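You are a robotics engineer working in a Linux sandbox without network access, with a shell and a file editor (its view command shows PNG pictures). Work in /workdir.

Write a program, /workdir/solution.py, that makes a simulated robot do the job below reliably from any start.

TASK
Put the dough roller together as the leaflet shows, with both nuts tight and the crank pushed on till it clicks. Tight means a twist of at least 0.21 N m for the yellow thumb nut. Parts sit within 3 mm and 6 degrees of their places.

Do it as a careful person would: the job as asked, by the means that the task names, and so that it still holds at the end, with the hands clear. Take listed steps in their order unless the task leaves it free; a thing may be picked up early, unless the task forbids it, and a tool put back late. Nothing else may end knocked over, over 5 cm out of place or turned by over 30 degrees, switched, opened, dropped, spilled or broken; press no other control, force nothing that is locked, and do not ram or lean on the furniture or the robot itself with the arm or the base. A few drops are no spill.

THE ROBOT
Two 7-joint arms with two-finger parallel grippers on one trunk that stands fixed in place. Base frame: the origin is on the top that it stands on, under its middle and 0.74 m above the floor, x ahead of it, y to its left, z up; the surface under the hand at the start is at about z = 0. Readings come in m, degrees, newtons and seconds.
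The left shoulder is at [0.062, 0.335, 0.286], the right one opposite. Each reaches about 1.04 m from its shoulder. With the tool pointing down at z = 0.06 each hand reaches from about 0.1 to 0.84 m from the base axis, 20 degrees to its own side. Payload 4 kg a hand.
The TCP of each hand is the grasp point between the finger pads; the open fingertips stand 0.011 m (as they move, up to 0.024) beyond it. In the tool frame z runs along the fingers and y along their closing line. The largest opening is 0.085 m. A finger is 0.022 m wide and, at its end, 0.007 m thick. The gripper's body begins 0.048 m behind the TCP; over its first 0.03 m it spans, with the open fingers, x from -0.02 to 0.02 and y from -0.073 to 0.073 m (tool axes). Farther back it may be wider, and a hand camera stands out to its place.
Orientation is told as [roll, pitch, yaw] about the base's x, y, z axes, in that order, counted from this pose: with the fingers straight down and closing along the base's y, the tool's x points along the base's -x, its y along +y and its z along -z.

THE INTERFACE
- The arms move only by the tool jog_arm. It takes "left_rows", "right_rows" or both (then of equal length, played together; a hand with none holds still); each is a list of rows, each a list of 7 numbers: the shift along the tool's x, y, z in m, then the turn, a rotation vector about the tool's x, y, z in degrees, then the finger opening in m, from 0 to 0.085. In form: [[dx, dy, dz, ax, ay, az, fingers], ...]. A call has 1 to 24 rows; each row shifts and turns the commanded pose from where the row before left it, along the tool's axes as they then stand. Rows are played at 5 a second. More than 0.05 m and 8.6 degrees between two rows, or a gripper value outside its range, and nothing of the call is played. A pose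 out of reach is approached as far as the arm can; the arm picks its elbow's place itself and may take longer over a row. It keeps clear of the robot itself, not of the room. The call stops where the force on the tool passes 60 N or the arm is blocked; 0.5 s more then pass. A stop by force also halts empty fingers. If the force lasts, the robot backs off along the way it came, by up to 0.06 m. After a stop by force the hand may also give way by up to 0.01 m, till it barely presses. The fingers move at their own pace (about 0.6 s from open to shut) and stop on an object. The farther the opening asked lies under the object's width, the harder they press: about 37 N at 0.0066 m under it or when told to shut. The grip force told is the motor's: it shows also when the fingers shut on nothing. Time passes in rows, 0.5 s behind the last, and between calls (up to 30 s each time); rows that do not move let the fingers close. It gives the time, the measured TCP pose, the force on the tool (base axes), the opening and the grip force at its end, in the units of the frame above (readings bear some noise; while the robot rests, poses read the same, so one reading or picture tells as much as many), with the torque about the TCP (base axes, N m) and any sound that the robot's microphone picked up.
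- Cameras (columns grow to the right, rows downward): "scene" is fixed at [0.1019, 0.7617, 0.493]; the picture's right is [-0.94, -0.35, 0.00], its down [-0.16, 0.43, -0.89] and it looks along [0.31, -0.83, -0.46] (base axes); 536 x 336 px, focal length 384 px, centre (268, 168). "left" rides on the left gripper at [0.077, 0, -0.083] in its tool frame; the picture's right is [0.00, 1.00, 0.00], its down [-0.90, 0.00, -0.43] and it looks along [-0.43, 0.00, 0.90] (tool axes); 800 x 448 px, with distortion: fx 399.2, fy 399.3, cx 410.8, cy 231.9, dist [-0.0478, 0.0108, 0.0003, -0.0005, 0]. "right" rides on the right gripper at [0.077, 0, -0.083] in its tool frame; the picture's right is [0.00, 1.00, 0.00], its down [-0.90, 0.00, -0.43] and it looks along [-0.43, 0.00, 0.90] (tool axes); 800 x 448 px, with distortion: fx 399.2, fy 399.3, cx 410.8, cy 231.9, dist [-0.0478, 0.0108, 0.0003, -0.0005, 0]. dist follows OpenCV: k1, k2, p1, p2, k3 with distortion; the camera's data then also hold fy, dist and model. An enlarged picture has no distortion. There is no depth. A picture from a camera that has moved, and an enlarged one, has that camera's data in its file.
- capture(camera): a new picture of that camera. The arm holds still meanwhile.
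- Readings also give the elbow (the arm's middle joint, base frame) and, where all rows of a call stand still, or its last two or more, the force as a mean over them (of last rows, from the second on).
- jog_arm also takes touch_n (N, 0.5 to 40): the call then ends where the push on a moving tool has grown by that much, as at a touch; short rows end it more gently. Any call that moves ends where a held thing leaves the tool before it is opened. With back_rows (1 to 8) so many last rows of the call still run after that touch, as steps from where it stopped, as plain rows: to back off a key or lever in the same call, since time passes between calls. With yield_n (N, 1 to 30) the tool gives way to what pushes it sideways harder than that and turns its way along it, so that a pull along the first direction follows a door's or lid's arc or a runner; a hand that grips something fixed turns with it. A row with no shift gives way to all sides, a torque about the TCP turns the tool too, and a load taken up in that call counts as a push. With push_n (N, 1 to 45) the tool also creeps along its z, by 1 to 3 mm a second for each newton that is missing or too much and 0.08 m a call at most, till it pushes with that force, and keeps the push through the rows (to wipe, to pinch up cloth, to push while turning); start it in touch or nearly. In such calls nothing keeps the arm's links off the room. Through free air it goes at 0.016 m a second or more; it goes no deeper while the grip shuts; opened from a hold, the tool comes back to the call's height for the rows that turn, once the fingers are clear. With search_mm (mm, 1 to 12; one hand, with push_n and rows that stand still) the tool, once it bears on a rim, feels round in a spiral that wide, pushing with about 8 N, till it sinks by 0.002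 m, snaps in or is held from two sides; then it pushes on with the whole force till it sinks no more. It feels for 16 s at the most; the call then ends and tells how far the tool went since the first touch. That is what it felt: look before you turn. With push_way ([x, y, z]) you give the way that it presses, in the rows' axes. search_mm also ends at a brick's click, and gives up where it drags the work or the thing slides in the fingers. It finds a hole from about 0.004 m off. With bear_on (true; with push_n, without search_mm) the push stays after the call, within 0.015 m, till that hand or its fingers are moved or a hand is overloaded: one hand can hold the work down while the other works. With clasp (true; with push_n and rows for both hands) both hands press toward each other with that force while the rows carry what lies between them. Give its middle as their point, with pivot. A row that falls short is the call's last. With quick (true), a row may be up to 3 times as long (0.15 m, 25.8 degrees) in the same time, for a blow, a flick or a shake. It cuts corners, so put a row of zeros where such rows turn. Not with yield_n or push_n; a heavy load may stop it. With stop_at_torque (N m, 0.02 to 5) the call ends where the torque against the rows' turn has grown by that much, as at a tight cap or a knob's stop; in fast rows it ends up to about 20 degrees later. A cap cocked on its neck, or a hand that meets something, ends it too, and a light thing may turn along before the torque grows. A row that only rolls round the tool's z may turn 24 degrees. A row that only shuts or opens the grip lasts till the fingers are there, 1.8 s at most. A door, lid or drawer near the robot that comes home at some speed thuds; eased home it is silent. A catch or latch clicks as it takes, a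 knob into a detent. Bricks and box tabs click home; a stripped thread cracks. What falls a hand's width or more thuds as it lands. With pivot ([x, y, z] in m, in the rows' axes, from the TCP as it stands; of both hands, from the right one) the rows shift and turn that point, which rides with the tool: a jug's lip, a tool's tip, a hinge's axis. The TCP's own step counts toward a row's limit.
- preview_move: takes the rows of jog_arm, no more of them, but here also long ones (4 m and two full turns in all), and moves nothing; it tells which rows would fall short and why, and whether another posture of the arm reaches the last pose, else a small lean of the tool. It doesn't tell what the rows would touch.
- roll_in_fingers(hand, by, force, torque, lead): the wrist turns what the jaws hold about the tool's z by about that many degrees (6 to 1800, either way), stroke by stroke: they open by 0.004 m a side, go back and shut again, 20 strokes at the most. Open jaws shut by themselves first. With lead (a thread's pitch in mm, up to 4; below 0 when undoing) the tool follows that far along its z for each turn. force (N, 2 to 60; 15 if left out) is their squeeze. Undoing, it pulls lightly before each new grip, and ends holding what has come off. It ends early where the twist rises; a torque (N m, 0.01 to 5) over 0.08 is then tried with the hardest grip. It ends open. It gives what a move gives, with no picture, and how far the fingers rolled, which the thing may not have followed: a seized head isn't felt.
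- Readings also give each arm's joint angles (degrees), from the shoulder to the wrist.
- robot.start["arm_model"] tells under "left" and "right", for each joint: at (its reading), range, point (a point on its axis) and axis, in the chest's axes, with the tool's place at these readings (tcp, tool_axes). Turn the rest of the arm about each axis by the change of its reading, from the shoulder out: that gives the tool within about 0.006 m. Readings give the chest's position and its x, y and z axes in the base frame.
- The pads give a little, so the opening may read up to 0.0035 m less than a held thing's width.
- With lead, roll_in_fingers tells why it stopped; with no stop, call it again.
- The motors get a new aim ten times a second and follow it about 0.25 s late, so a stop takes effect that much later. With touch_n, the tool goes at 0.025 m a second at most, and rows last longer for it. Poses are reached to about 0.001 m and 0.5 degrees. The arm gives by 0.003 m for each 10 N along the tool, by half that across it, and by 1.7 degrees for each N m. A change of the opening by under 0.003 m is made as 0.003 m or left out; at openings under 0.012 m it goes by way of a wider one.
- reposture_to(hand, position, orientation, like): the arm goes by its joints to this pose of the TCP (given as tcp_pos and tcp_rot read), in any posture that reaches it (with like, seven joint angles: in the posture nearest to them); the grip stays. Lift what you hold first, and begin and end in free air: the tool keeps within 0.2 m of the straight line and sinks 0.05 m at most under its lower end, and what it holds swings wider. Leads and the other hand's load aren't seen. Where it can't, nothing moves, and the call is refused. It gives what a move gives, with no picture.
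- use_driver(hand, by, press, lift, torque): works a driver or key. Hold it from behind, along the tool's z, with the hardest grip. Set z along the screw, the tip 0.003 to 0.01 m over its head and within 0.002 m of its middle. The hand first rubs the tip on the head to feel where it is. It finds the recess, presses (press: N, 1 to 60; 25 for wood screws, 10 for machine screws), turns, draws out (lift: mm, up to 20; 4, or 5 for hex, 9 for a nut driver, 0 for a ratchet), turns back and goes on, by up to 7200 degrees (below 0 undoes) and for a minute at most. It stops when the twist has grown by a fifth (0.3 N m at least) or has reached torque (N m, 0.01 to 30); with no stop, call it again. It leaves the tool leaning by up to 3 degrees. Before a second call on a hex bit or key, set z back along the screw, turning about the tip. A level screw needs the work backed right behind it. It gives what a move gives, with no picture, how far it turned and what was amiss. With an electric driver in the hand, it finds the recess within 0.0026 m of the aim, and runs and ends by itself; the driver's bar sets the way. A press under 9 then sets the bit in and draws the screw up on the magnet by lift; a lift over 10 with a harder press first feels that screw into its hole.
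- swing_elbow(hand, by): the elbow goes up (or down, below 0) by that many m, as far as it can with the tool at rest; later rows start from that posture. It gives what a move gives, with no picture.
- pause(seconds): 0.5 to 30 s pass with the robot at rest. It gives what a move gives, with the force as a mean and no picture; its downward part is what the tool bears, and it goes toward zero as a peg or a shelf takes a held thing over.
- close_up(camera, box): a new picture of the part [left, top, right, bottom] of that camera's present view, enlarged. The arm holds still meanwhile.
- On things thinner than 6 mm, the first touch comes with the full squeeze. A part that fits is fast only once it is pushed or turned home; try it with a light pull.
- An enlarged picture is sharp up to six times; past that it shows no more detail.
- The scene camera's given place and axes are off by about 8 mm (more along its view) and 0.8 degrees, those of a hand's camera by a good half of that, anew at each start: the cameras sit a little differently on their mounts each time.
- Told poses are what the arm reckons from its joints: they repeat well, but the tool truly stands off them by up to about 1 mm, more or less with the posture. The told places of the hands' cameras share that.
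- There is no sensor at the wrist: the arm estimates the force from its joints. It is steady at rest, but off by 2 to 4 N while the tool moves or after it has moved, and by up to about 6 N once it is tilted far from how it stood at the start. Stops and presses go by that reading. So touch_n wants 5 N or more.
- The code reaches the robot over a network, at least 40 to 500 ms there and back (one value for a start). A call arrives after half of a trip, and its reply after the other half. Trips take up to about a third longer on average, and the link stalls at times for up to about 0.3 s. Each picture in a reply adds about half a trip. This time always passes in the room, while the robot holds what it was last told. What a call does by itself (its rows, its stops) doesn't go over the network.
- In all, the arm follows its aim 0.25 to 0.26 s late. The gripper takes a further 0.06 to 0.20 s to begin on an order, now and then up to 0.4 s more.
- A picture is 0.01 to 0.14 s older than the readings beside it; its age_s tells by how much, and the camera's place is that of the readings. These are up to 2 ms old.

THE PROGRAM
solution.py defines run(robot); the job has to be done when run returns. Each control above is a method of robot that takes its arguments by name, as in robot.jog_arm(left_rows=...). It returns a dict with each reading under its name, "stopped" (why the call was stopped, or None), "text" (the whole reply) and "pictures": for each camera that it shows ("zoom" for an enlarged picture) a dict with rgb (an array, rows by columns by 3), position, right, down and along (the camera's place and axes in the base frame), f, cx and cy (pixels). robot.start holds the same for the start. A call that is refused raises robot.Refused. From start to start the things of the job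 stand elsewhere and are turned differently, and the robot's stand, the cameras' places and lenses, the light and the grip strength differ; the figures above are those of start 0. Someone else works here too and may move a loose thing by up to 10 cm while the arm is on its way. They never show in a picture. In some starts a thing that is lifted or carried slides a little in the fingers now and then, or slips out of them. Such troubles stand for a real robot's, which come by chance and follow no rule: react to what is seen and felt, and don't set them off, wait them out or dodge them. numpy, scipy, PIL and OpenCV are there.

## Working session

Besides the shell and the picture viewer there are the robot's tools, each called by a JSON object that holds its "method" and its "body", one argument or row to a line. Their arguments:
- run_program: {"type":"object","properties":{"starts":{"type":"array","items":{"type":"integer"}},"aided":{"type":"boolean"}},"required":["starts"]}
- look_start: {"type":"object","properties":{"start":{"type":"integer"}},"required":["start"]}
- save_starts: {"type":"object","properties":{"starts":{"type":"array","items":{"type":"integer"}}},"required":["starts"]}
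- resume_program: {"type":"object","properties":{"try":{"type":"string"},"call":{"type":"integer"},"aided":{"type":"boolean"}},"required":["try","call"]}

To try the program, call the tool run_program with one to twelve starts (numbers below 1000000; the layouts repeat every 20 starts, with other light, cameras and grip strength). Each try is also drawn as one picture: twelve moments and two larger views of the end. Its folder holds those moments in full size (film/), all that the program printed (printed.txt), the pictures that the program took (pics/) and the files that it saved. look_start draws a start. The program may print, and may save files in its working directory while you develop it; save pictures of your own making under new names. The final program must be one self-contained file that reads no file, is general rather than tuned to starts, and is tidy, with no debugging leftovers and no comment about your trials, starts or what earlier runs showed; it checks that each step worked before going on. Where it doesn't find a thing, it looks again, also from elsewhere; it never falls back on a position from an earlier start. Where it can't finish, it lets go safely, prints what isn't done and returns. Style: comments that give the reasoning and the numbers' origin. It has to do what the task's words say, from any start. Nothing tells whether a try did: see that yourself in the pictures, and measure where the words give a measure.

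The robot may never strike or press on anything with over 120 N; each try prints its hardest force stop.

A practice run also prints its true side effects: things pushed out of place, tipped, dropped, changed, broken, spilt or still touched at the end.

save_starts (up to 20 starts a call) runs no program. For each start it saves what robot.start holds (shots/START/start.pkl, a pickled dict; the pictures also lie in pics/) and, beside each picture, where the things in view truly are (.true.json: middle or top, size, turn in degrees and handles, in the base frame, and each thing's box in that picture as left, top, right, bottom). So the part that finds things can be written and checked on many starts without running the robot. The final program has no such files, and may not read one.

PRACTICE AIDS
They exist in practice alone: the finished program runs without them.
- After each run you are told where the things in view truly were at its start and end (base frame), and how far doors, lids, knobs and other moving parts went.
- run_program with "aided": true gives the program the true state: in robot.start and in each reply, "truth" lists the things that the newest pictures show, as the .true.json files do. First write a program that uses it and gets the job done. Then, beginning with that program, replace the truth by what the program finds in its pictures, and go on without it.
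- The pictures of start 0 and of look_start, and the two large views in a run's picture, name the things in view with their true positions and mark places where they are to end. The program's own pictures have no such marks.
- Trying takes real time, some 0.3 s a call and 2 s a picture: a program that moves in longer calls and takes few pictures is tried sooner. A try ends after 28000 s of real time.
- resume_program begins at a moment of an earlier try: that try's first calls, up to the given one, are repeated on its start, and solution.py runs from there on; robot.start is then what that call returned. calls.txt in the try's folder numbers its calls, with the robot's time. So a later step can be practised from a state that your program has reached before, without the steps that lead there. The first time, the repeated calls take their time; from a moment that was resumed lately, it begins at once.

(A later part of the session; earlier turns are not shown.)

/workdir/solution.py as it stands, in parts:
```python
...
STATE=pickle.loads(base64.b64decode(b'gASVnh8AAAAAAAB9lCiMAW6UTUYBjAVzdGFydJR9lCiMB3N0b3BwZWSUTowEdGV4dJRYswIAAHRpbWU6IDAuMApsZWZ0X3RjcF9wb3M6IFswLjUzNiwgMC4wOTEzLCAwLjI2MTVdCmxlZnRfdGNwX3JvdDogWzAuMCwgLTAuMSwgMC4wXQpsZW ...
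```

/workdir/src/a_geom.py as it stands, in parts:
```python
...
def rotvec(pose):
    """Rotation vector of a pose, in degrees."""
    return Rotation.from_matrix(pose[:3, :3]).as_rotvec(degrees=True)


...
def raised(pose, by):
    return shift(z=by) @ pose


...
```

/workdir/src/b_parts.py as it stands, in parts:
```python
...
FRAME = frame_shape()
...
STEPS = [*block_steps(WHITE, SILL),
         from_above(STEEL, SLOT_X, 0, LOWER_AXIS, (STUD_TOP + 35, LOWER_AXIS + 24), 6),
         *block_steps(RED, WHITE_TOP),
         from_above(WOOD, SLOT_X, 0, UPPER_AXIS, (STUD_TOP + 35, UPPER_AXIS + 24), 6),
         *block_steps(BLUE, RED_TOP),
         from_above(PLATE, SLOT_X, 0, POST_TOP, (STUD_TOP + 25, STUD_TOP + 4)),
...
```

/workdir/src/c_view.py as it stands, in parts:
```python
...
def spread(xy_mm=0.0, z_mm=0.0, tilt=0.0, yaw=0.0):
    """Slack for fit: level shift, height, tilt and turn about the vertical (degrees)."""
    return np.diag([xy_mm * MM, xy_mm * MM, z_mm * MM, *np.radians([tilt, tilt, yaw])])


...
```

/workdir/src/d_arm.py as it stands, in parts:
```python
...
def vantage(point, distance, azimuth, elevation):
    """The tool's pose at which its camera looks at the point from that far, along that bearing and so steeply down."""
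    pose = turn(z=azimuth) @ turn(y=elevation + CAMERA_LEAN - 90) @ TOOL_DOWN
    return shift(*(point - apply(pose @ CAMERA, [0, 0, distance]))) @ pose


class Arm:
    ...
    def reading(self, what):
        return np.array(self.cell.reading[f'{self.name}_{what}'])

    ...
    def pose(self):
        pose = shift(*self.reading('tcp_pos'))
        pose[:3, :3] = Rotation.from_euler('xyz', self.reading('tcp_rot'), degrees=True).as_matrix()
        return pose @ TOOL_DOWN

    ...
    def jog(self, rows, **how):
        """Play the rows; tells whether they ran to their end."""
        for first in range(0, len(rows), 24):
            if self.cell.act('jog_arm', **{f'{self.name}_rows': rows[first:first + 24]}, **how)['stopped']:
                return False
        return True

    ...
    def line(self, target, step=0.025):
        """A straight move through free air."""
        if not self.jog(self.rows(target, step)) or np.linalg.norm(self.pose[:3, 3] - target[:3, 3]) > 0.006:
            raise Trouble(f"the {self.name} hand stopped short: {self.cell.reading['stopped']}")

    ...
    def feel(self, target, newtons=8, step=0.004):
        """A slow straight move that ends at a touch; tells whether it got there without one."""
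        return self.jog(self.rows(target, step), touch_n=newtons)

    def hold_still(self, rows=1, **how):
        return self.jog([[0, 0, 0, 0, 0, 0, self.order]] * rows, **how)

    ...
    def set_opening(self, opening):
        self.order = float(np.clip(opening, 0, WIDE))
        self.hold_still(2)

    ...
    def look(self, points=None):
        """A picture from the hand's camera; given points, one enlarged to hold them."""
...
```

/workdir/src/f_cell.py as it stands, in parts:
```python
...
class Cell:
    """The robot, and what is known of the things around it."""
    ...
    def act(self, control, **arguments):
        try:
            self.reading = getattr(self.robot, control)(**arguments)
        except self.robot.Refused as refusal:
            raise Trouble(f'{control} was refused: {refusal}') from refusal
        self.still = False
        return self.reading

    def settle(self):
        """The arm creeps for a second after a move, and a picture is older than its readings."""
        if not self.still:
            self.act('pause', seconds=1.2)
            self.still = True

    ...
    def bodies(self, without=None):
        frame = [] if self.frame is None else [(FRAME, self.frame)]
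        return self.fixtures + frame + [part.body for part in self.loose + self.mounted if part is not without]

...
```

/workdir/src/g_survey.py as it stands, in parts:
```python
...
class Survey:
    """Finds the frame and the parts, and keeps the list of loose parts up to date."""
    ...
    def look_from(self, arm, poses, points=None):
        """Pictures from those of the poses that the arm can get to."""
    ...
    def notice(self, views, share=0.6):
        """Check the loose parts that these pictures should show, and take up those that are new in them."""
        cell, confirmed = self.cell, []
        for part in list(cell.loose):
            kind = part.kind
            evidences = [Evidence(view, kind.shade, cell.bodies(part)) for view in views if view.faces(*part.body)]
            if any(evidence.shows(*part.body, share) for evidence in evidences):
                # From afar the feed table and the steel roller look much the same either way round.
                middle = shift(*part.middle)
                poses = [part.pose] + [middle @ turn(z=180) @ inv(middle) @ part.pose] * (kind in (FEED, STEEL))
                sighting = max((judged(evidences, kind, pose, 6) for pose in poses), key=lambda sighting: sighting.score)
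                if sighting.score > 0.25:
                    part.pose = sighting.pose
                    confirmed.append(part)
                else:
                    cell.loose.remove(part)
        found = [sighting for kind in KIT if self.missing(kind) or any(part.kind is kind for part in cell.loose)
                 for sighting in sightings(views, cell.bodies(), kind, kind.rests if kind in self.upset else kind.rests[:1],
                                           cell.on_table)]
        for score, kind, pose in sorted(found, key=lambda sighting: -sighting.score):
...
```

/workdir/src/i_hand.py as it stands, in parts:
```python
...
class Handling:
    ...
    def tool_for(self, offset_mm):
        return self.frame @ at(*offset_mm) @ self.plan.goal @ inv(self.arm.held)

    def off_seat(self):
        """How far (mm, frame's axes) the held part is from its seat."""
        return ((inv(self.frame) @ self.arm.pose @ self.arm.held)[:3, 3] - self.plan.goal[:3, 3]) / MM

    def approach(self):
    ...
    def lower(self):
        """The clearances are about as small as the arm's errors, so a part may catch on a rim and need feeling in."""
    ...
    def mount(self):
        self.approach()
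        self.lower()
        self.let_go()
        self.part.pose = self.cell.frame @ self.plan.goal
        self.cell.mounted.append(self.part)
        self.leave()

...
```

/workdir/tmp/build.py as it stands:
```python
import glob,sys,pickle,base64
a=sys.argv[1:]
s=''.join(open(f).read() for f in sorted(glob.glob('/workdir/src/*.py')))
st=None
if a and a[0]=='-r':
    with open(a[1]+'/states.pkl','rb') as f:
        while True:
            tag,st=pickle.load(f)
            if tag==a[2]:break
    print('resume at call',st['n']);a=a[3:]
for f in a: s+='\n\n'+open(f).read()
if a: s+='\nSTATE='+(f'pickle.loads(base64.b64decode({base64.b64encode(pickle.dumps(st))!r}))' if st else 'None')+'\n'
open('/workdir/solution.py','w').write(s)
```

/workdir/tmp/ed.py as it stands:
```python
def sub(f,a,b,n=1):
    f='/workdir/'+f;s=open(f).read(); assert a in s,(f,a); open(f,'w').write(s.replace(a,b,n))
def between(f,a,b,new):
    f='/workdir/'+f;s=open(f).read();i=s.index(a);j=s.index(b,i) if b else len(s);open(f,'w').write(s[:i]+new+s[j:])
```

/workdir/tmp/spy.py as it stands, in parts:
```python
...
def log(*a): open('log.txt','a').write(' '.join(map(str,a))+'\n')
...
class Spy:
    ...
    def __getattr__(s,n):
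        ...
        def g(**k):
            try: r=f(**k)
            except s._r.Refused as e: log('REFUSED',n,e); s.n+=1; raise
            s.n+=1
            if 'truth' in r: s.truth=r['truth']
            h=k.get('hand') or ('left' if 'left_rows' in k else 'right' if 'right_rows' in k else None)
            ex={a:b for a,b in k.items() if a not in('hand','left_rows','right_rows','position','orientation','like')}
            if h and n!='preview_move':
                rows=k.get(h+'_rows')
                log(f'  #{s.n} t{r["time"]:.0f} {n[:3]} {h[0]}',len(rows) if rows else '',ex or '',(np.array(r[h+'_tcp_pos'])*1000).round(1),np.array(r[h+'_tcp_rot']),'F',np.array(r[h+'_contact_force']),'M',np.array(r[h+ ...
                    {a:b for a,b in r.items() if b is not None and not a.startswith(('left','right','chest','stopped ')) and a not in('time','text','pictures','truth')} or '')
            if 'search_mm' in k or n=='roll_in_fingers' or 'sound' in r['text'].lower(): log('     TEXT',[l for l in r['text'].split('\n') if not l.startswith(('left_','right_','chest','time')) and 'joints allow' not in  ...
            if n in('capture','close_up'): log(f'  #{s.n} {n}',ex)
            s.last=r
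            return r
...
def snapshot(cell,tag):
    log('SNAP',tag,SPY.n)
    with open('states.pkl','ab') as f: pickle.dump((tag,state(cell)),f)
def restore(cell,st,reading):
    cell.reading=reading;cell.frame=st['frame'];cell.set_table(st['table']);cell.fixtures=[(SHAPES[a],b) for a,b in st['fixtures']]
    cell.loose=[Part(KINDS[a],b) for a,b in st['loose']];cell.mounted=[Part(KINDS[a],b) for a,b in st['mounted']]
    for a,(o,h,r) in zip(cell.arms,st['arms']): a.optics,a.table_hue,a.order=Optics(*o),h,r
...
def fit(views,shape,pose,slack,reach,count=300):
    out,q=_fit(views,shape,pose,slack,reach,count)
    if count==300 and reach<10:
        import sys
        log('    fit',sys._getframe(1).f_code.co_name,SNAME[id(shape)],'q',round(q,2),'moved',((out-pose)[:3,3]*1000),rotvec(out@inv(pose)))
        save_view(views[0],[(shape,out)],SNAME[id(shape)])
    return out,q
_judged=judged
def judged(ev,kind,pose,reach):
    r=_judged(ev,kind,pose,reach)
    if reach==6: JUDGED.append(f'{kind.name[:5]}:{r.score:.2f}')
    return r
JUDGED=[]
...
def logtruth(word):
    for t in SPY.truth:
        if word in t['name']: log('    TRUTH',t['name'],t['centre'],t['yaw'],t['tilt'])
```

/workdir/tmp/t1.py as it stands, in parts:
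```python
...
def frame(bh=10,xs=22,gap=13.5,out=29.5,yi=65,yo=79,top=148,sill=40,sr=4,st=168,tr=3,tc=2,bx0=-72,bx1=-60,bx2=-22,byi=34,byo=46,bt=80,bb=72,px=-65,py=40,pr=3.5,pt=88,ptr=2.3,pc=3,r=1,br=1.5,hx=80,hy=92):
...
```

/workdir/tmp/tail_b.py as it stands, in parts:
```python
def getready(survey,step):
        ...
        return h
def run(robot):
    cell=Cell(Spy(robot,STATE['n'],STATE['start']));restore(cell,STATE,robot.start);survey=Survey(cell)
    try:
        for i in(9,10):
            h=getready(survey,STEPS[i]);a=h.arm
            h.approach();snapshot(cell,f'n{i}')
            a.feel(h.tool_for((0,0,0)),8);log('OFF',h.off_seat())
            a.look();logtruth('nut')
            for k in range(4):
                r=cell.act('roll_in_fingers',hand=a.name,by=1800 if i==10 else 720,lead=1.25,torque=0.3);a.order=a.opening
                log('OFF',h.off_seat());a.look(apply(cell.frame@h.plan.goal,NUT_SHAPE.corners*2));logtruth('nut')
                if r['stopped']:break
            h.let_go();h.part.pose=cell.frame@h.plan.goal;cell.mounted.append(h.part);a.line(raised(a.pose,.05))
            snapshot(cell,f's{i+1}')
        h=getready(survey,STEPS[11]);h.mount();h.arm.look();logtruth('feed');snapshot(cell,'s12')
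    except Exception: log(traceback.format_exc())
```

```bash
cd /workdir && python3 - <<'E'
import sys;sys.path.insert(0,'tmp')
from ed import *
between('src/g_survey.py','''                # From afar the feed''','''                if sighting.score > 0.25:''','''                sighting = rejudged(evidences, kind, part.pose)
''')
sub('tmp/spy.py','''_judged=judged
def judged(ev,kind,pose,reach):
    r=_judged(ev,kind,pose,reach)
    if reach==6: JUDGED.append(f'{kind.name[:5]}:{r.score:.2f}')
    return r''','''_rejudged=rejudged
def rejudged(ev,kind,pose):
    r=_rejudged(ev,kind,pose);JUDGED.append(f'{kind.name[:5]}:{r.score:.2f}')
    return r''')
sub('tmp/spy.py',"or 'sound' in r['text'].lower()","or 'push_n' in k or 'sound' in r['text'].lower() or 'click' in r['text'].lower()")
E
python3 - <<'E'
s=open('/workdir/tmp/tail_b.py').read()
head=s[:s.index('def run')]
open('/workdir/tmp/tail_c.py','w').write(head+'''def run(robot):
    cell=Cell(Spy(robot,STATE['n'],STATE['start']));restore(cell,STATE,robot.start);survey=Survey(cell)
    try:
        a=cell.arms[1];top=a.pose
        a.line(raised(top,-.0505),.01);a.look();logtruth('nut')
        a.set_opening(0);cell.settle();log('M0',a.reading('moment'))
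        for k in range(12):
            a.jog([[0,0,0,0,0,1.0,0]]);cell.act('pause',seconds=1);log('M',a.reading('moment'),a.reading('tcp_rot'))
            if k%3==2:a.look();logtruth('nut')
            if abs(a.reading('moment')[2]+.18)>.62:break
        a.set_opening(.045);a.line(top);cell.settle();log('M0',a.reading('moment'))
        nut=cell.mounted[-1].middle
        for v in survey.look_from(a,[vantage(nut,.2,az,el) for az,el in((90,25),(120,30),(60,35))],nut+np.array([[-.03,-.03,-.03],[.03,.03,.02],[-.03,.03,0],[.03,-.03,0]])):
            for sh,T in (cell.mounted[-1].body,cell.mounted[8].body,(FRAME,cell.frame)): v.screens=[b for b in cell.bodies() if b[1] is not T];fit([v],sh,T,spread(2,3,0,0),4)
        h=getready(survey,STEPS[11]);h.mount();h.arm.look();logtruth('feed');snapshot(cell,'s12')
        h=getready(survey,STEPS[12]);a=h.arm;log('GOAL',rotvec(h.plan.goal));h.approach();snapshot(cell,'c1')
        a.feel(h.tool_for((0,2,0)),8);log('OFF',h.off_seat());a.look();logtruth('crank');logtruth('steel');logtruth('frame')
        for n in(10,20,30,44):
            a.hold_still(8,push_n=n,push_way=(cell.frame[:3,1]@a.pose[:3,:3]).tolist());log('OFF',h.off_seat());a.look();logtruth('crank');logtruth('steel');logtruth('frame')
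        a.set_opening(.04);a.load=None;a.look();logtruth('crank');a.line(raised(a.pose,.06));cell.act('pause',seconds=5);a.look();logtruth('crank')
    except Exception: log(traceback.format_exc())
''')
E
python3 tmp/build.py -r runs/013_start12 s11 tmp/spy.py tmp/tail_c.py
```

```text
resume at call 433
```

{"method": "resume_program", "body": {
  "try": "013_start12",
  "call": 433,
  "aided": true
}}

```text
start 12: the program ran to its end; ended at 1294 s after 146 calls; force stops 0; side effects: roller frame is still touched; roller top is still touched; roller cover is still touched; picture: runs/014_start12/film.png
truly, at the start (base frame, m): white bearing block middle [0.245, 0.151, 0.013], turned -29.0 degrees; white bearing block middle [0.448, -0.459, 0.013], turned -14.0 degrees; red bearing block middle [0.23, 0.377, 0.021], turned 26.0 degrees; red bearing block middle [0.238, -0.229, 0.021], turned -109.0 degrees; blue bearing block middle [0.187, -0.091, 0.015], turned -125.0 degrees; blue bearing block middle [0.294, -0.228, 0.015], turned 16.0 degrees; steel roller middle [0.379, 0.229, 0.034], turned 11.0 degrees; wooden roller middle [0.455, 0.259, 0.034], turned 11.0 degrees; top plate middle [0.249, -0.441, 0.015], turned -159.0 degrees; feed table middle [0.461, -0.225, 0.013], turned -138.0 degrees; crank middle [0.533, -0.369, 0.012], turned -1.0 degrees; yellow thumb nut middle [0.103, -0.146, 0.009], turned -149.0 degrees; yellow thumb nut middle [0.313, -0.319, 0.009], turned 164.0 degrees; leaflet middle [0.647, -0.053, 0.133], turned -91.0 degrees; roller rest middle [0.416, 0.251, 0.018], turned -79.0 degrees; dough roller frame middle [0.315, -0.04, 0.084], turned -90.0 degrees
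truly, at the end (base frame, m): white bearing block middle [0.334, -0.082, 0.064], turned -89.0 degrees; white bearing block middle [0.331, 0.068, 0.063], turned 91.0 degrees; red bearing block middle [0.334, -0.082, 0.099], turned 91.0 degrees; red bearing block middle [0.331, 0.068, 0.098], turned -89.0 degrees; blue bearing block middle [0.331, 0.068, 0.134], turned -89.0 degrees; blue bearing block middle [0.334, -0.082, 0.135], turned 91.0 degrees; steel roller middle [0.333, -0.02, 0.076], turned -179.0 degrees; wooden roller middle [0.332, -0.005, 0.119], turned -120.0 degrees; top plate middle [0.334, -0.008, 0.165], turned 91.0 degrees; feed table middle [0.271, -0.008, 0.103], turned -89.0 degrees; crank middle [0.335, -0.144, 0.052], turned -173.0 degrees; yellow thumb nut middle [0.31, 0.067, 0.166], turned -167.0 degrees; yellow thumb nut middle [0.356, -0.082, 0.166], turned 175.0 degrees; dough roller frame middle [0.313, -0.008, 0.084], turned -89.0 degrees; leaflet middle [0.647, -0.053, 0.133], turned -91.0 degrees; roller rest middle [0.417, 0.252, 0.018], turned -79.0 degrees
```

```bash
cd /workdir && tmp/cl 420 < runs/014_start12/log.txt | grep -v -e ' capture ' -e ' close_up '
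```

```text
 #434 t1089 jog r 6 [355.6 -115.3 187.4] [-1.1 0. 165.7] F [0.9 1.7 0.8] M [-0.06 0. -0.02] w 37.2 0.1 
 TRUTH yellow thumb nut [0.313, 0.035, 0.166] -168.0 0
 TRUTH yellow thumb nut [0.356, -0.115, 0.166] -180.0 0
 #437 t1092 jog r 2 [355.8 -115.1 187.8] [-1.1 0.1 165.7] F [1.6 2.5 0.3] M [-0.18 0. -0.21] w 28.9 31.6 
M0 [-0.23 0.17 0.17]
 #439 t1095 jog r 1 [355.8 -115.1 187.8] [-1. 0.2 165.3] F [1.8 2.2 0. ] M [-0.2 0.06 0.31] w 28.9 32.2 
M [-0.16 0.14 0.12] [-1. 0.2 164.9]
 #441 t1097 jog r 1 [355.8 -115. 187.8] [-0.9 0.2 164.4] F [1.4 2.2 -0.3] M [-0.03 -0.12 0.3 ] w 29.3 32.1 
M [-0.02 -0.21 0.18] [-0.9 0.2 164.1]
 #443 t1100 jog r 1 [355.7 -115. 187.8] [-1. 0.3 163.5] F [0.6 2.1 1.3] M [-0.25 -0.04 0.24] w 29.3 31.7 
M [-0.12 -0.06 0.24] [-1.1 0.3 163.1]
 TRUTH yellow thumb nut [0.313, 0.035, 0.166] -168.0 0
 TRUTH yellow thumb nut [0.356, -0.115, 0.166] 180.0 0
 #447 t1104 jog r 1 [355.7 -115.1 187.8] [-1.1 0.4 162.6] F [-0.4 2.1 0.7] M [-0.07 -0.32 0.23] w 29.3 31.7 
M [-0.09 -0.36 0.23] [-1.1 0.1 162.3]
 #449 t1106 jog r 1 [355.8 -115. 187.8] [-1. 0.2 161.4] F [-0.1 2.6 1.4] M [-0.4 -0.02 0.26] w 29.3 31.8 
M [-0.59 -0.02 0.22] [-0.9 0.1 160.9]
 #451 t1108 jog r 1 [355.8 -115.1 187.7] [-1. -0.1 160.6] F [0.5 3.6 -0.4] M [-0.59 -0.01 0.27] w 29.3 31.8 
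M [-0.06 -0.3 0.07] [-1.1 -0.2 160.2]
 TRUTH yellow thumb nut [0.313, 0.035, 0.166] -168.0 0
 TRUTH yellow thumb nut [0.356, -0.115, 0.166] 178.0 0
 #455 t1113 jog r 1 [355.8 -115. 187.7] [-1. -0.2 159.7] F [0.7 4. -0.6] M [-0.49 -0.13 0.37] w 29.3 31.7 
M [-0.51 0.03 0.15] [-1. 0. 159.3]
 #457 t1115 jog r 1 [355.7 -115. 187.6] [-0.9 0.1 158.4] F [0.2 3. 0.6] M [-0.42 -0.2 0.41] w 29.3 32.0 
M [-0.51 -0.08 0.25] [-0.8 0.1 157.9]
 #459 t1117 jog r 1 [355.7 -115. 187.6] [-0.9 0. 157.6] F [-0.9 1.1 1. ] M [-0.19 -0.27 0.39] w 29.3 32.2 
M [0.13 -0.54 0.22] [-1.1 0.1 157.2]
 TRUTH yellow thumb nut [0.314, 0.035, 0.166] -168.0 0
 TRUTH yellow thumb nut [0.356, -0.115, 0.166] 176.0 0
 #463 t1122 jog r 1 [355.7 -114.9 187.5] [-1. 0.2 156.6] F [-1.5 0.6 1.9] M [-0.21 -0.24 0.36] w 29.3 31.7 
M [-0.37 -0.17 0.12] [-1. 0.1 156.2]
 #465 t1124 jog r 1 [355.7 -115. 187.5] [-1.1 -0.2 155.5] F [1.1 3.3 -0.6] M [-0.32 -0.29 0.5 ] w 29.6 32.0 
M [-0.46 -0.16 0.04] [-1.1 -0.2 155.1]
 #467 t1127 jog r 1 [355.7 -115. 187.4] [-1. -0.2 154.7] F [1.1 3.2 -0.3] M [-0.45 -0.15 0.5 ] w 29.6 31.6 
M [-0.35 -0.18 0.29] [-0.9 -0.2 154.2]
 TRUTH yellow thumb nut [0.314, 0.035, 0.166] -168.0 0
 TRUTH yellow thumb nut [0.356, -0.115, 0.166] 174.0 0
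 #471 t1131 jog r 2 [355.6 -115. 187.4] [-1.3 0.1 153.6] F [0.4 3.5 -1. ] M [-0.39 -0.22 -0.11] w 45.6 0.0 
 #472 t1133 jog r 3 [356.4 -115.5 239.1] [-1.3 0.1 165.8] F [0.8 2.2 0.2] M [-0.35 -0.01 -0.19] w 45.6 0.0 
M0 [-0.36 0.02 -0.18]
 #474 t1135 jog r 1 [356. -115.5 259.8] [-1.2 0.1 165.7] F [-1. 1.6 -1.3] M [-0.18 -0.15 -0.19] w 45.6 0.2 
 #475 t1138 rep r [356.5 -184.4 259.9] [0.1 -39.5 89.9] F [-0.1 2.6 -1.8] M [-0.22 -0.07 -0.04] w 45.6 0.0 
 #476 t1139 jog r 2 [356.7 -183.8 233. ] [0.2 -39.6 90. ] F [1.7 0.3 0.1] M [-0.12 0.06 0.31] w 45.6 0.1 
 fit run thumb nut q 0.7 moved [-0.49 0.2 2.13] [0. 0. 0.]
 fit run top plate q 0.75 moved [0.27 -0.35 1.96] [0. 0. 0.]
 fit run frame q 0.71 moved [-0.62 1.04 -0.24] [0. 0. 0.]
 #479 t1143 rep r [388.4 -169.3 239.2] [0.2 -34.5 120. ] F [0.6 2. -0.5] M [-0.21 -0.01 0.09] w 45.6 0.1 
 fit run thumb nut q 0.67 moved [-0.01 -0.23 2.68] [0. 0. 0.]
 fit run top plate q 0.78 moved [0.4 -0.59 2.26] [0. 0. 0.]
 fit run frame q 0.78 moved [-0.79 0.89 -0.05] [0. 0. 0.]
 #482 t1149 rep r [329.2 -164.1 244.6] [-0.1 -29.5 60.1] F [0.5 1.1 -1.3] M [0.09 -0.02 0.02] w 45.6 0.0 
 fit run thumb nut q 0.66 moved [-0.63 0.44 1.86] [0. 0. 0.]
 fit run top plate q 0.79 moved [0.09 -0.74 1.91] [0. 0. 0.]
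 fit run frame q 0.76 moved [-0.66 0.55 -0.68] [0. 0. 0.]
PLAN feed table right 0.7 [461.29 -225.93 13. ] tilt 0 slide 0.0 
 #485 t1152 jog r 2 [329.3 -164. 244.5] [-0.1 -29.4 60.1] F [0.6 1.3 -1.3] M [0.06 -0.01 0.02] w 26.2 0.0 
 #486 t1155 rep r [413.2 -260.5 103.1] [0. 0. 131.6] F [0.8 2.9 -0.7] M [-0.51 0.11 -0.1 ] w 26.2 0.0 
 notice 0.1s ['feed :0.71'] lost [] new [] shifted []
 #489 t1158 jog r 2 [412.2 -258.6 78.1] [0. 0. 131.5] F [-0.8 3.4 0.5] M [-0.44 -0.35 -0.09] w 26.2 0.1 
 #490 t1161 jog r 9 {'touch_n': 10} [412.2 -259. 33. ] [0. 0. 131.5] F [0.6 2.5 0.4] M [-0.29 -0.04 0. ] w 26.2 0.1 
 notice 0.6s ['feed :0.04'] lost [('feed table', array([0.46, -0.22, 0.01]))] new [('feed table', array([386.05, -259.68, 13. ]), 0)] shifted []
MOVED the feed table is no longer between the fingers
 #493 t1165 jog r 3 [412.1 -259. 103.8] [-0.1 0. 131.5] F [-0.8 3.3 -1.2] M [-0.48 -0.24 -0.14] w 26.2 0.0 
PLAN feed table right 0.7 [386.05 -259.68 13. ] tilt 0 slide 0.0 
 #494 t1166 jog r 2 [412. -259. 103.4] [-0.1 0. 131.5] F [-0.6 3.4 -1. ] M [-0.49 -0.21 -0.14] w 26.2 0.1 
 #495 t1175 rep r [434. -225.1 103.6] [0. 0. -48.5] F [-0.7 3.7 0.3] M [-0.5 -0.3 -0.1] w 26.2 0.2 
 notice 0.2s ['feed :0.72'] lost [] new [] shifted [('feed table', array([-3.74, -3.33, 0. ]))]
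MOVED the feed table lies otherwise than it seemed
 #498 t1179 jog r 3 [433.5 -224.7 173.5] [0. 0. -48.6] F [-0.2 3. -0.7] M [-0.36 -0.07 -0.16] w 26.2 0.0 
PLAN feed table right 0.8 [382.32 -263.01 13. ] tilt 0 slide 0.0 
 #499 t1180 jog r 2 [433.5 -224.6 173.1] [0. 0. -48.5] F [-0.3 3.1 -0.6] M [-0.38 -0.07 -0.16] w 26.2 0.1 
 #500 t1190 rep r [422. -219.3 103.2] [-0.1 -0.1 132.1] F [0.6 1.6 -1.3] M [-0.16 -0.08 -0.03] w 26.2 0.0 
 notice 0.1s ['feed :0.74'] lost [] new [] shifted []
 #503 t1193 jog r 1 [422. -219.6 78.4] [-0.1 -0.1 131.6] F [0.5 3.2 -1. ] M [-0.29 -0.06 -0.16] w 26.2 0.1 
 #504 t1195 jog r 10 {'touch_n': 10} [421.7 -219.5 33.1] [0.2 0.3 132.1] F [0.5 2.3 1. ] M [-0.26 0.01 -0.05] w 26.2 0.0 
 notice 0.3s ['feed :0.64'] lost [] new [] shifted []
 #507 t1199 jog r 2 [421.7 -219.5 33.3] [0.1 0.3 132.1] F [0.4 2.3 1.2] M [-0.25 -0.01 -0.05] w 6.1 31.3 
 #508 t1201 jog r 7 [422.1 -219.3 113.1] [-0.2 -0.1 131.6] F [-0.1 1.5 -1.3] M [-0.11 -0.2 -0.17] w 6.1 30.7 
 fit see_load feed table q 0.81 moved [0.98 -0.82 1.01] [0.27 0.31 0.19]
 #511 t1205 jog r 6 [422.9 -218.4 260.2] [0.1 -0.2 131.6] F [0.2 2.4 -0.7] M [-0.21 -0.07 -0.16] w 6.1 30.5 
 #512 t1208 rep r [240.3 19.2 259.9] [-0.3 0.3 179.5] F [1.2 3.2 -0.1] M [-0.28 0.03 -0.26] w 6.1 30.7 
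 #513 t1209 jog r 2 [240.9 18.2 217.2] [0.1 0.6 -179.9] F [0.1 2.1 -0.6] M [-0.25 -0.21 -0.13] w 6.1 30.3 
 fit see_load feed table q 0.78 moved [-0.2 -0.12 0.13] [0.13 0.01 0. ]
 fit see_both frame q 0.74 moved [0.15 -0.55 0.53] [0.01 0.03 0.05]
 #516 t1212 jog r 1 [240.6 18.1 217. ] [0.1 0.6 -179.9] F [0.3 2.5 0. ] M [-0.29 -0.16 -0.06] w 6.1 30.7 
 #517 t1215 jog r 16 {'touch_n': 10} [246. 18.1 138.2] [0.3 0.1 -179.9] F [0.5 3.4 -0.7] M [-0.43 0.02 -0.04] w 6.1 30.8 
 fit see_load feed table q 0.74 moved [0.38 0.04 -0.18] [-0.02 -0.11 0.04]
 fit see_both frame q 0.0 moved [0. 0. 0.] [0. 0. 0.]
 #520 t1219 jog r 5 {'touch_n': 10} [265.6 18.5 132.6] [0.2 0.1 179.6] F [0.5 3.5 0. ] M [-0.36 0.03 -0.07] w 6.1 30.8 
 fit see_load feed table q 0.8 moved [-0.29 0.04 -0.36] [0.06 0.53 -0.07]
 fit see_both frame q 0.0 moved [0. 0. 0.] [0. 0. 0.]
 #523 t1222 jog r 4 {'touch_n': 10} [265.5 19. 123.4] [-0.2 0.7 -179.9] F [-0.6 -0.5 8.3] M [-0.23 0.15 -0.03] w 6.1 30.8 
 #524 t1224 jog r 2 [265.4 18.9 123.3] [-0.2 0.6 -179.9] F [0.3 0.6 1.2] M [-0.07 -0.03 -0.05] w 14.1 0.1 
 #525 t1224 jog r 1 [265.4 17.8 129.7] [0. 1.3 -179.9] F [-0.2 3.6 -0.3] M [-0.62 -0.11 -0.13] w 14.1 0.2 
 #526 t1226 jog r 2 [245.6 18.5 138.3] [0.3 0.8 179.6] F [0. 3.4 0. ] M [-0.39 -0.07 -0.04] w 14.1 0.1 
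 #527 t1228 jog r 7 [240.5 18.8 218.2] [0.3 0.8 -179.9] F [0.8 3.3 0.3] M [-0.41 0.04 -0.21] w 14.1 0.0 
 TRUTH feed table [0.272, -0.04, 0.103] -90.0 0
SNAP s12 529
PLAN crank right 3.1 [533.62 -369.8 12.07] tilt 15 slide 0.0 
 #530 t1231 jog r 2 [240.4 18.5 217.8] [0.3 0.8 -179.9] F [0.8 3.4 0.3] M [-0.43 0.05 -0.21] w 44.1 0.2 
 #531 t1232 jog r 2 [240.4 18.5 260.3] [0.3 0.8 -179.9] F [-0.7 1.1 -0.2] M [-0.03 -0.22 -0.31] w 44.1 0.0 
 #532 t1236 rep r [508.7 -343.1 260. ] [0.2 -14.9 90.1] F [1.1 2.2 0. ] M [-0.23 0.11 -0.03] w 44.1 0.0 
 #533 t1238 jog r 7 [509.2 -342.2 100.3] [-0.1 -15.2 90.3] F [0.6 2.9 -2.5] M [-0.4 0.01 -0.03] w 44.1 0.0 
 notice 0.2s ['crank:0.41'] lost [] new [] shifted []
 #536 t1241 jog r 2 [508.4 -341.8 75.3] [0. -15.2 89.9] F [0.3 1.7 -0.2] M [-0.17 -0.15 -0.01] w 44.1 0.1 
 #537 t1243 jog r 9 {'touch_n': 10} [508.3 -342.5 30.1] [-0.2 -14.7 89.9] F [-0.2 1.8 0.1] M [-0.21 -0.21 0.04] w 44.1 0.0 
 notice 0.2s ['crank:0.36'] lost [] new [] shifted []
 #540 t1247 jog r 2 [508.3 -342.3 30.3] [-0.2 -14.7 89.9] F [-0.1 2.3 0.1] M [-0.27 -0.17 0. ] w 23.9 31.6 
 #541 t1249 jog r 7 [508. -342.3 111.1] [0. -15.2 89.8] F [0.2 2.6 -0.5] M [-0.46 -0.09 -0.27] w 23.9 32.0 
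 fit see_load crank q 0.66 moved [-0.01 0.32 0.31] [-1.38 0.07 -0.55]
GOAL [-0. -90. -0.]
 #544 t1253 rep r [335.3 -198.6 154.4] [-0.2 -16.4 90.7] F [0.9 1.3 -1.3] M [0.01 0.08 -0.04] w 23.9 31.9 
 fit see_load crank q 0.68 moved [0.03 0.23 -0.38] [-0.33 0.2 -0.12]
 fit see_both frame q 0.57 moved [-0.36 -1.05 -0.33] [0.01 0. 0.02]
 #547 t1256 jog r 1 [334.7 -199.9 153.7] [-0.2 -16.4 90.6] F [0.8 2.8 -1.2] M [-0.23 0.16 0.01] w 23.9 32.1 
 #548 t1259 jog r 13 {'touch_n': 10} [335. -190.5 94. ] [-0.2 -16.8 90.8] F [0.1 2.6 -0.2] M [-0.28 0.03 -0.03] w 23.9 31.6 
 fit see_load crank q 0.64 moved [0.17 -0.09 0.36] [0.01 -0.01 0. ]
 fit see_both frame q 0.66 moved [-0.12 -0.29 0.25] [-0. 0.01 -0.07]
 #551 t1262 jog r 1 [334.8 -189.6 94. ] [-0.2 -16.8 90.8] F [1.4 1.4 -0.2] M [-0.09 0.18 0.01] w 23.9 31.6 
 #552 t1262 jog r 1 [333.8 -190.1 93.8] [-0.2 -16.8 90.7] F [-0.1 2.6 -0.3] M [-0.23 0.01 -0.08] w 23.9 31.8 
 #553 t1263 jog r 1 [335.4 -190.4 93.4] [-0.2 -16.8 90.8] F [0.2 2.8 -0.8] M [-0.21 0.04 -0.13] w 23.9 31.9 
 #554 t1264 jog r 1 [333.9 -189.9 94.4] [-0.4 -16.4 90.8] F [0.3 1.2 -0.5] M [-0.11 0.07 -0.13] w 23.9 31.6 
 #555 t1265 jog r 3 {'touch_n': 10} [334. -174.7 93.4] [-0.5 -17.1 90.8] F [0.7 1.4 -0.8] M [-0.05 0.01 0.04] w 23.9 31.9 
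 fit see_load crank q 0.64 moved [-0.23 -0.01 -0.47] [-0.16 0.01 -0.02]
 fit see_both frame q 0.54 moved [0.03 -0.03 -0.09] [0. -0.01 0.15]
 #558 t1268 jog r 1 [335.8 -175. 94.3] [0. -16.8 90.7] F [1.4 2.2 -0.4] M [-0.29 0.17 -0.03] w 23.9 31.8 
 #559 t1269 jog r 1 [334.5 -175.2 94. ] [-0.2 -16.4 91.2] F [2. 1.7 -0.8] M [-0.17 0.31 0.05] w 23.9 31.8 
 #560 t1269 jog r 1 [335.2 -175.1 94.7] [-0.4 -17.2 90.7] F [0.4 2.9 -0.7] M [-0.28 0.02 -0.12] w 23.9 31.7 
SNAP c1 560
 #561 t1271 jog r 6 {'touch_n': 8} [334.2 -153.3 93.8] [-0.4 -16.9 91.2] F [1.1 1.8 -0.1] M [-0.36 0.01 -0.02] w 23.9 31.9 
OFF [-0.77 1.81 -0.41]
 TRUTH crank [0.36, -0.179, 0.075] 1.0 91
 TRUTH steel roller [0.335, -0.053, 0.076] 176.0 90
 TRUTH dough roller frame [0.315, -0.04, 0.084] -90.0 0
 #564 t1275 jog r 8 {'push_n': 10, 'push_way': [-0.9566225583547057, -0.01795183415585116, 0.2907765679991052]} [334.6 -151.3 93.5] [-0.3 -16.3 90.7] F [2. -10. 3.1] M [-0.71 0.17 -0.11] w 23.9 31.8 
 TEXT []
OFF [-0.32 3.61 -0.8 ]
 TRUTH crank [0.36, -0.177, 0.075] 0.0 90
 TRUTH steel roller [0.335, -0.052, 0.076] 154.0 90
 TRUTH dough roller frame [0.315, -0.04, 0.084] -90.0 0
 #567 t1279 jog r 8 {'push_n': 20, 'push_way': [-0.9597444894085584, -0.009786207563496331, 0.2807040170560974]} [334.6 -146.2 93.7] [-0.3 -16.1 90.5] F [1.5 -16.8 0.1] M [-0.72 0.07 -0.14] w 23.9 31.8 {'heard': 'snap'}
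 TEXT ['heard: snap']
OFF [-0.27 8.65 -0.64]
 TRUTH crank [0.36, -0.176, 0.076] 0.0 90
 TRUTH steel roller [0.335, -0.052, 0.076] 177.0 90
 TRUTH dough roller frame [0.315, -0.04, 0.084] -90.0 0
 #570 t1283 jog r 8 {'push_n': 30, 'push_way': [-0.9607501860565042, -0.00679730372642217, 0.27733170870717844]} [335.2 -141.1 93.4] [-0.2 -15.6 90.4] F [0.5 -29.4 2.5] M [-0.81 -0.07 -0.15] w 23.6 31.4 
 TEXT []
OFF [0.32 13.59 -1.02]
 TRUTH crank [0.361, -0.174, 0.076] 0.0 90
 TRUTH steel roller [0.335, -0.05, 0.076] -180.0 90
 TRUTH dough roller frame [0.315, -0.038, 0.084] -90.0 0
 #573 t1288 jog r 8 {'push_n': 44, 'push_way': [-0.9636129916240483, -0.005087187277742601, 0.2672529193459879]} [335.6 -110.4 93.5] [-0.3 -15.6 90.8] F [1.9 -24.8 -0.3] M [-0.8 -0.26 0.11] w 23.9 32.0 
 TEXT []
OFF [0.77 44.29 -0.92]
 TRUTH crank [0.362, -0.144, 0.075] 2.0 90
 TRUTH steel roller [0.333, -0.02, 0.076] -179.0 90
 TRUTH dough roller frame [0.313, -0.008, 0.084] -88.0 0
 #576 t1291 jog r 2 [335.6 -110.7 93.4] [-0.2 -15.5 90.9] F [0.1 2.1 -0.1] M [-0.26 -0.16 -0.06] w 39.9 0.1 
 TRUTH crank [0.336, -0.145, 0.051] 180.0 90
 #579 t1294 jog r 3 [332.4 -105.9 149.1] [-0.3 -15.8 91.2] F [1.4 -11.9 -12.7] M [-0.34 -0.21 0.12] w 39.5 0.0 
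Traceback (most recent call last):
 File "solution.py", line 1733, in run
 a.set_opening(.04);a.load=None;a.look();logtruth('crank');a.line(raised(a.pose,.06));cell.act('pause',seconds=5);a.look();logtruth('crank')
 ~~~~~~^^^^^^^^^^^^^^^^^^^^
 File "solution.py", line 845, in line
 raise Trouble(f"the {self.name} hand stopped short: {self.cell.reading['stopped']}")
<run_path>.Trouble: the right hand stopped short: None
```

```bash
cd /workdir && cat > tmp/tail_d.py <<'E'
def run(robot):
    cell=Cell(Spy(robot,STATE['n'],STATE['start']));restore(cell,STATE,robot.start);survey=Survey(cell)
    try:
        a=cell.arms[1];top=a.pose
        a.line(raised(top,-.0505),.01);a.look();logtruth('nut')
        cell.act('roll_in_fingers',hand=a.name,by=-70,force=40);a.look();logtruth('nut')
        for t in(.03,.06,.1,.15,.2,.25,.3,.35,.4,.5,.6,.8,1.0,1.4):
            r=cell.act('roll_in_fingers',hand=a.name,by=120,lead=1.25,torque=t);a.look();logtruth('nut')
            if r.get('heard'):break
    except Exception: log(traceback.format_exc())
E
python3 tmp/build.py -r runs/013_start12 s11 tmp/spy.py tmp/tail_d.py
```

```text
resume at call 433
```

{"method": "resume_program", "body": {
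  "try": "013_start12",
  "call": 433,
  "aided": true
}}

```text
start 12: the program ran to its end; ended at 1344 s after 48 calls; force stops 0; side effects: none; picture: runs/015_start12/film.png
truly, at the start (base frame, m): white bearing block middle [0.245, 0.151, 0.013], turned -29.0 degrees; white bearing block middle [0.448, -0.459, 0.013], turned -14.0 degrees; red bearing block middle [0.23, 0.377, 0.021], turned 26.0 degrees; red bearing block middle [0.238, -0.229, 0.021], turned -109.0 degrees; blue bearing block middle [0.187, -0.091, 0.015], turned -125.0 degrees; blue bearing block middle [0.294, -0.228, 0.015], turned 16.0 degrees; steel roller middle [0.379, 0.229, 0.034], turned 11.0 degrees; wooden roller middle [0.455, 0.259, 0.034], turned 11.0 degrees; top plate middle [0.249, -0.441, 0.015], turned -159.0 degrees; feed table middle [0.461, -0.225, 0.013], turned -138.0 degrees; crank middle [0.533, -0.369, 0.012], turned -1.0 degrees; yellow thumb nut middle [0.103, -0.146, 0.009], turned -149.0 degrees; yellow thumb nut middle [0.313, -0.319, 0.009], turned 164.0 degrees; leaflet middle [0.647, -0.053, 0.133], turned -91.0 degrees; roller rest middle [0.416, 0.251, 0.018], turned -79.0 degrees; dough roller frame middle [0.315, -0.04, 0.084], turned -90.0 degrees
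truly, at the end (base frame, m): white bearing block middle [0.334, -0.115, 0.063], turned -90.0 degrees; white bearing block middle [0.335, 0.035, 0.063], turned 90.0 degrees; red bearing block middle [0.335, -0.116, 0.098], turned 90.0 degrees; red bearing block middle [0.335, 0.035, 0.098], turned -90.0 degrees; blue bearing block middle [0.334, 0.035, 0.134], turned -90.0 degrees; steel roller middle [0.334, -0.055, 0.076], turned 1.0 degrees; wooden roller middle [0.335, -0.039, 0.119], turned 180.0 degrees; top plate middle [0.336, -0.041, 0.164], turned 90.0 degrees; feed table middle [0.461, -0.225, 0.013], turned -138.0 degrees; crank middle [0.533, -0.369, 0.012], turned -1.0 degrees; yellow thumb nut middle [0.314, 0.035, 0.166], turned -168.0 degrees; yellow thumb nut middle [0.356, -0.115, 0.166], turned 165.0 degrees; dough roller frame middle [0.315, -0.04, 0.084], turned -90.0 degrees; leaflet middle [0.647, -0.053, 0.133], turned -91.0 degrees; roller rest middle [0.417, 0.252, 0.018], turned -79.0 degrees
```

```bash
cd /workdir && tmp/cl 330 < runs/015_start12/log.txt | grep -v -e ' capture ' -e TEXT -e '0.035,' | sed -E 's/F \[[^]]*\]//'
```

```text
 #434 t1089 jog r 6 [355.6 -115.3 187.4] [-1.1 0. 165.7]  M [-0.06 0. -0.02] w 37.2 0.1 
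 TRUTH yellow thumb nut [0.356, -0.115, 0.166] -180.0 0
 #437 t1106 rol r {'by': -70, 'force': 40} [356. -115.4 187.9] [-0.3 1. -124.5]  M [-0.49 -0.12 -0.05] w 44.1 0.1 {'fingers rolled': -70.0, 'strokes': 3}
 TRUTH yellow thumb nut [0.356, -0.115, 0.166] -109.0 0
 #440 t1119 rol r {'by': 120, 'lead': 1.25, 'torque': 0.03} [356.1 -115.4 187.9] [-0.3 1. -125.6]  M [-0.33 -0.16 -0.07] w 44.1 0.1 {'stopped': 'the twist at the wrist rose to the torque asked for', 'fingers rolled': 2.0, 'strokes': 2}
 TRUTH yellow thumb nut [0.356, -0.115, 0.166] -111.0 0
 #443 t1136 rol r {'by': 120, 'lead': 1.25, 'torque': 0.06} [356.3 -115.1 187.9] [-0.1 0.9 -139.1]  M [-0.35 -0.22 -0.16] w 43.7 0.1 {'stopped': 'the twist at the wrist rose to the torque asked for', 'fingers rolled': 42.0, 'strokes': 2}
 TRUTH yellow thumb nut [0.356, -0.115, 0.166] -165.0 0
 #446 t1149 rol r {'by': 120, 'lead': 1.25, 'torque': 0.1} [356.3 -115.1 187.6] [-0.1 1. -147.1]  M [-0.43 -0.29 -0.17] w 44.5 0.1 {'stopped': 'the twist at the wrist rose to the torque asked for', 'fingers rolled': 7.0, 'strokes': 2}
 TRUTH yellow thumb nut [0.356, -0.115, 0.166] -169.0 0
 #449 t1162 rol r {'by': 120, 'lead': 1.25, 'torque': 0.15} [356.5 -115. 187.4] [-0.1 1. -159. ]  M [-0.31 -0.05 -0.15] w 44.1 0.1 {'stopped': 'the twist at the wrist rose to the torque asked for', 'fingers rolled': 9.0, 'strokes': 2}
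 TRUTH yellow thumb nut [0.356, -0.115, 0.166] -175.0 0
 #452 t1176 rol r {'by': 120, 'lead': 1.25, 'torque': 0.2} [356.6 -114.8 187.3] [0. 1. -160.]  M [-0.42 -0.1 -0.13] w 44.1 0.0 {'stopped': 'the twist at the wrist rose to the torque asked for', 'fingers rolled': 2.0, 'strokes': 2}
 TRUTH yellow thumb nut [0.356, -0.115, 0.166] -176.0 0
 #455 t1189 rol r {'by': 120, 'lead': 1.25, 'torque': 0.25} [356.8 -114.8 187.1] [0. 1. -168.7]  M [-0.37 -0.14 -0.03] w 44.1 0.1 {'stopped': 'the twist at the wrist rose to the torque asked for', 'fingers rolled': 1.0, 'strokes': 2}
 TRUTH yellow thumb nut [0.356, -0.115, 0.166] 176.0 0
 #458 t1203 rol r {'by': 120, 'lead': 1.25, 'torque': 0.3} [356.4 -114.9 186.9] [0. 1.1 -172.2]  M [-0.32 -0.14 -0.05] w 44.1 0.1 {'stopped': 'the twist at the wrist rose to the torque asked for', 'fingers rolled': 1.0, 'strokes': 2}
 TRUTH yellow thumb nut [0.356, -0.115, 0.166] 173.0 0
 #461 t1216 rol r {'by': 120, 'lead': 1.25, 'torque': 0.35} [356.2 -114.9 186.8] [0. 1.1 -176.4]  M [-0.31 -0.02 -0.05] w 44.5 0.1 {'stopped': 'the twist at the wrist rose to the torque asked for', 'fingers rolled': 1.0, 'strokes': 2}
 TRUTH yellow thumb nut [0.356, -0.115, 0.166] 172.0 0
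 #464 t1229 rol r {'by': 120, 'lead': 1.25, 'torque': 0.4} [355.9 -115. 186.5] [0.1 1.1 -177.6]  M [-0.3 0.03 -0.1 ] w 44.5 0.1 {'stopped': 'the twist at the wrist rose to the torque asked for', 'fingers rolled': 0.0, 'strokes': 2}
 TRUTH yellow thumb nut [0.356, -0.115, 0.166] 171.0 0
 #467 t1239 rol r {'by': 120, 'lead': 1.25, 'torque': 0.5} [356.1 -115. 186.2] [-0.9 -0.2 62.1]  M [-0.51 0.16 -0.12] w 44.5 0.1 {'fingers rolled': 120.0, 'strokes': 2}
 TRUTH yellow thumb nut [0.356, -0.115, 0.166] 170.0 0
 #470 t1272 rol r {'by': 120, 'lead': 1.25, 'torque': 0.6} [355.8 -115.5 184.1] [-0.5 -0.1 64.2]  M [-0.35 -0.05 -0.18] w 44.1 0.0 {'fingers rolled': 120.0, 'strokes': 3}
 TRUTH yellow thumb nut [0.356, -0.115, 0.166] 168.0 0
 #473 t1294 rol r {'by': 120, 'lead': 1.25, 'torque': 0.8} [357.6 -114.3 183.7] [0. -0.4 3.9]  M [-0.36 -0.27 -0.16] w 42.9 0.0 {'fingers rolled': 120.0, 'strokes': 3}
 TRUTH yellow thumb nut [0.356, -0.115, 0.166] 167.0 0
 #476 t1318 rol r {'by': 120, 'lead': 1.25, 'torque': 1.0} [356.7 -115. 183.8] [0.4 -0.3 4. ]  M [-0.45 0.01 -0.09] w 44.1 0.0 {'fingers rolled': 120.0, 'strokes': 2}
 TRUTH yellow thumb nut [0.356, -0.115, 0.166] 166.0 0
 #479 t1342 rol r {'by': 120, 'lead': 1.25, 'torque': 1.4} [356.3 -115.5 183.6] [0.5 -0.3 3.8]  M [-0.38 -0.1 -0.03] w 44.1 0.1 {'fingers rolled': 120.0, 'strokes': 2}
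 TRUTH yellow thumb nut [0.356, -0.115, 0.166] 165.0 0
```

```bash
cd /workdir && python3 tmp/show.py runs/014_start12 2 478 484 535 539 543 557
```

```text
(no output)
```

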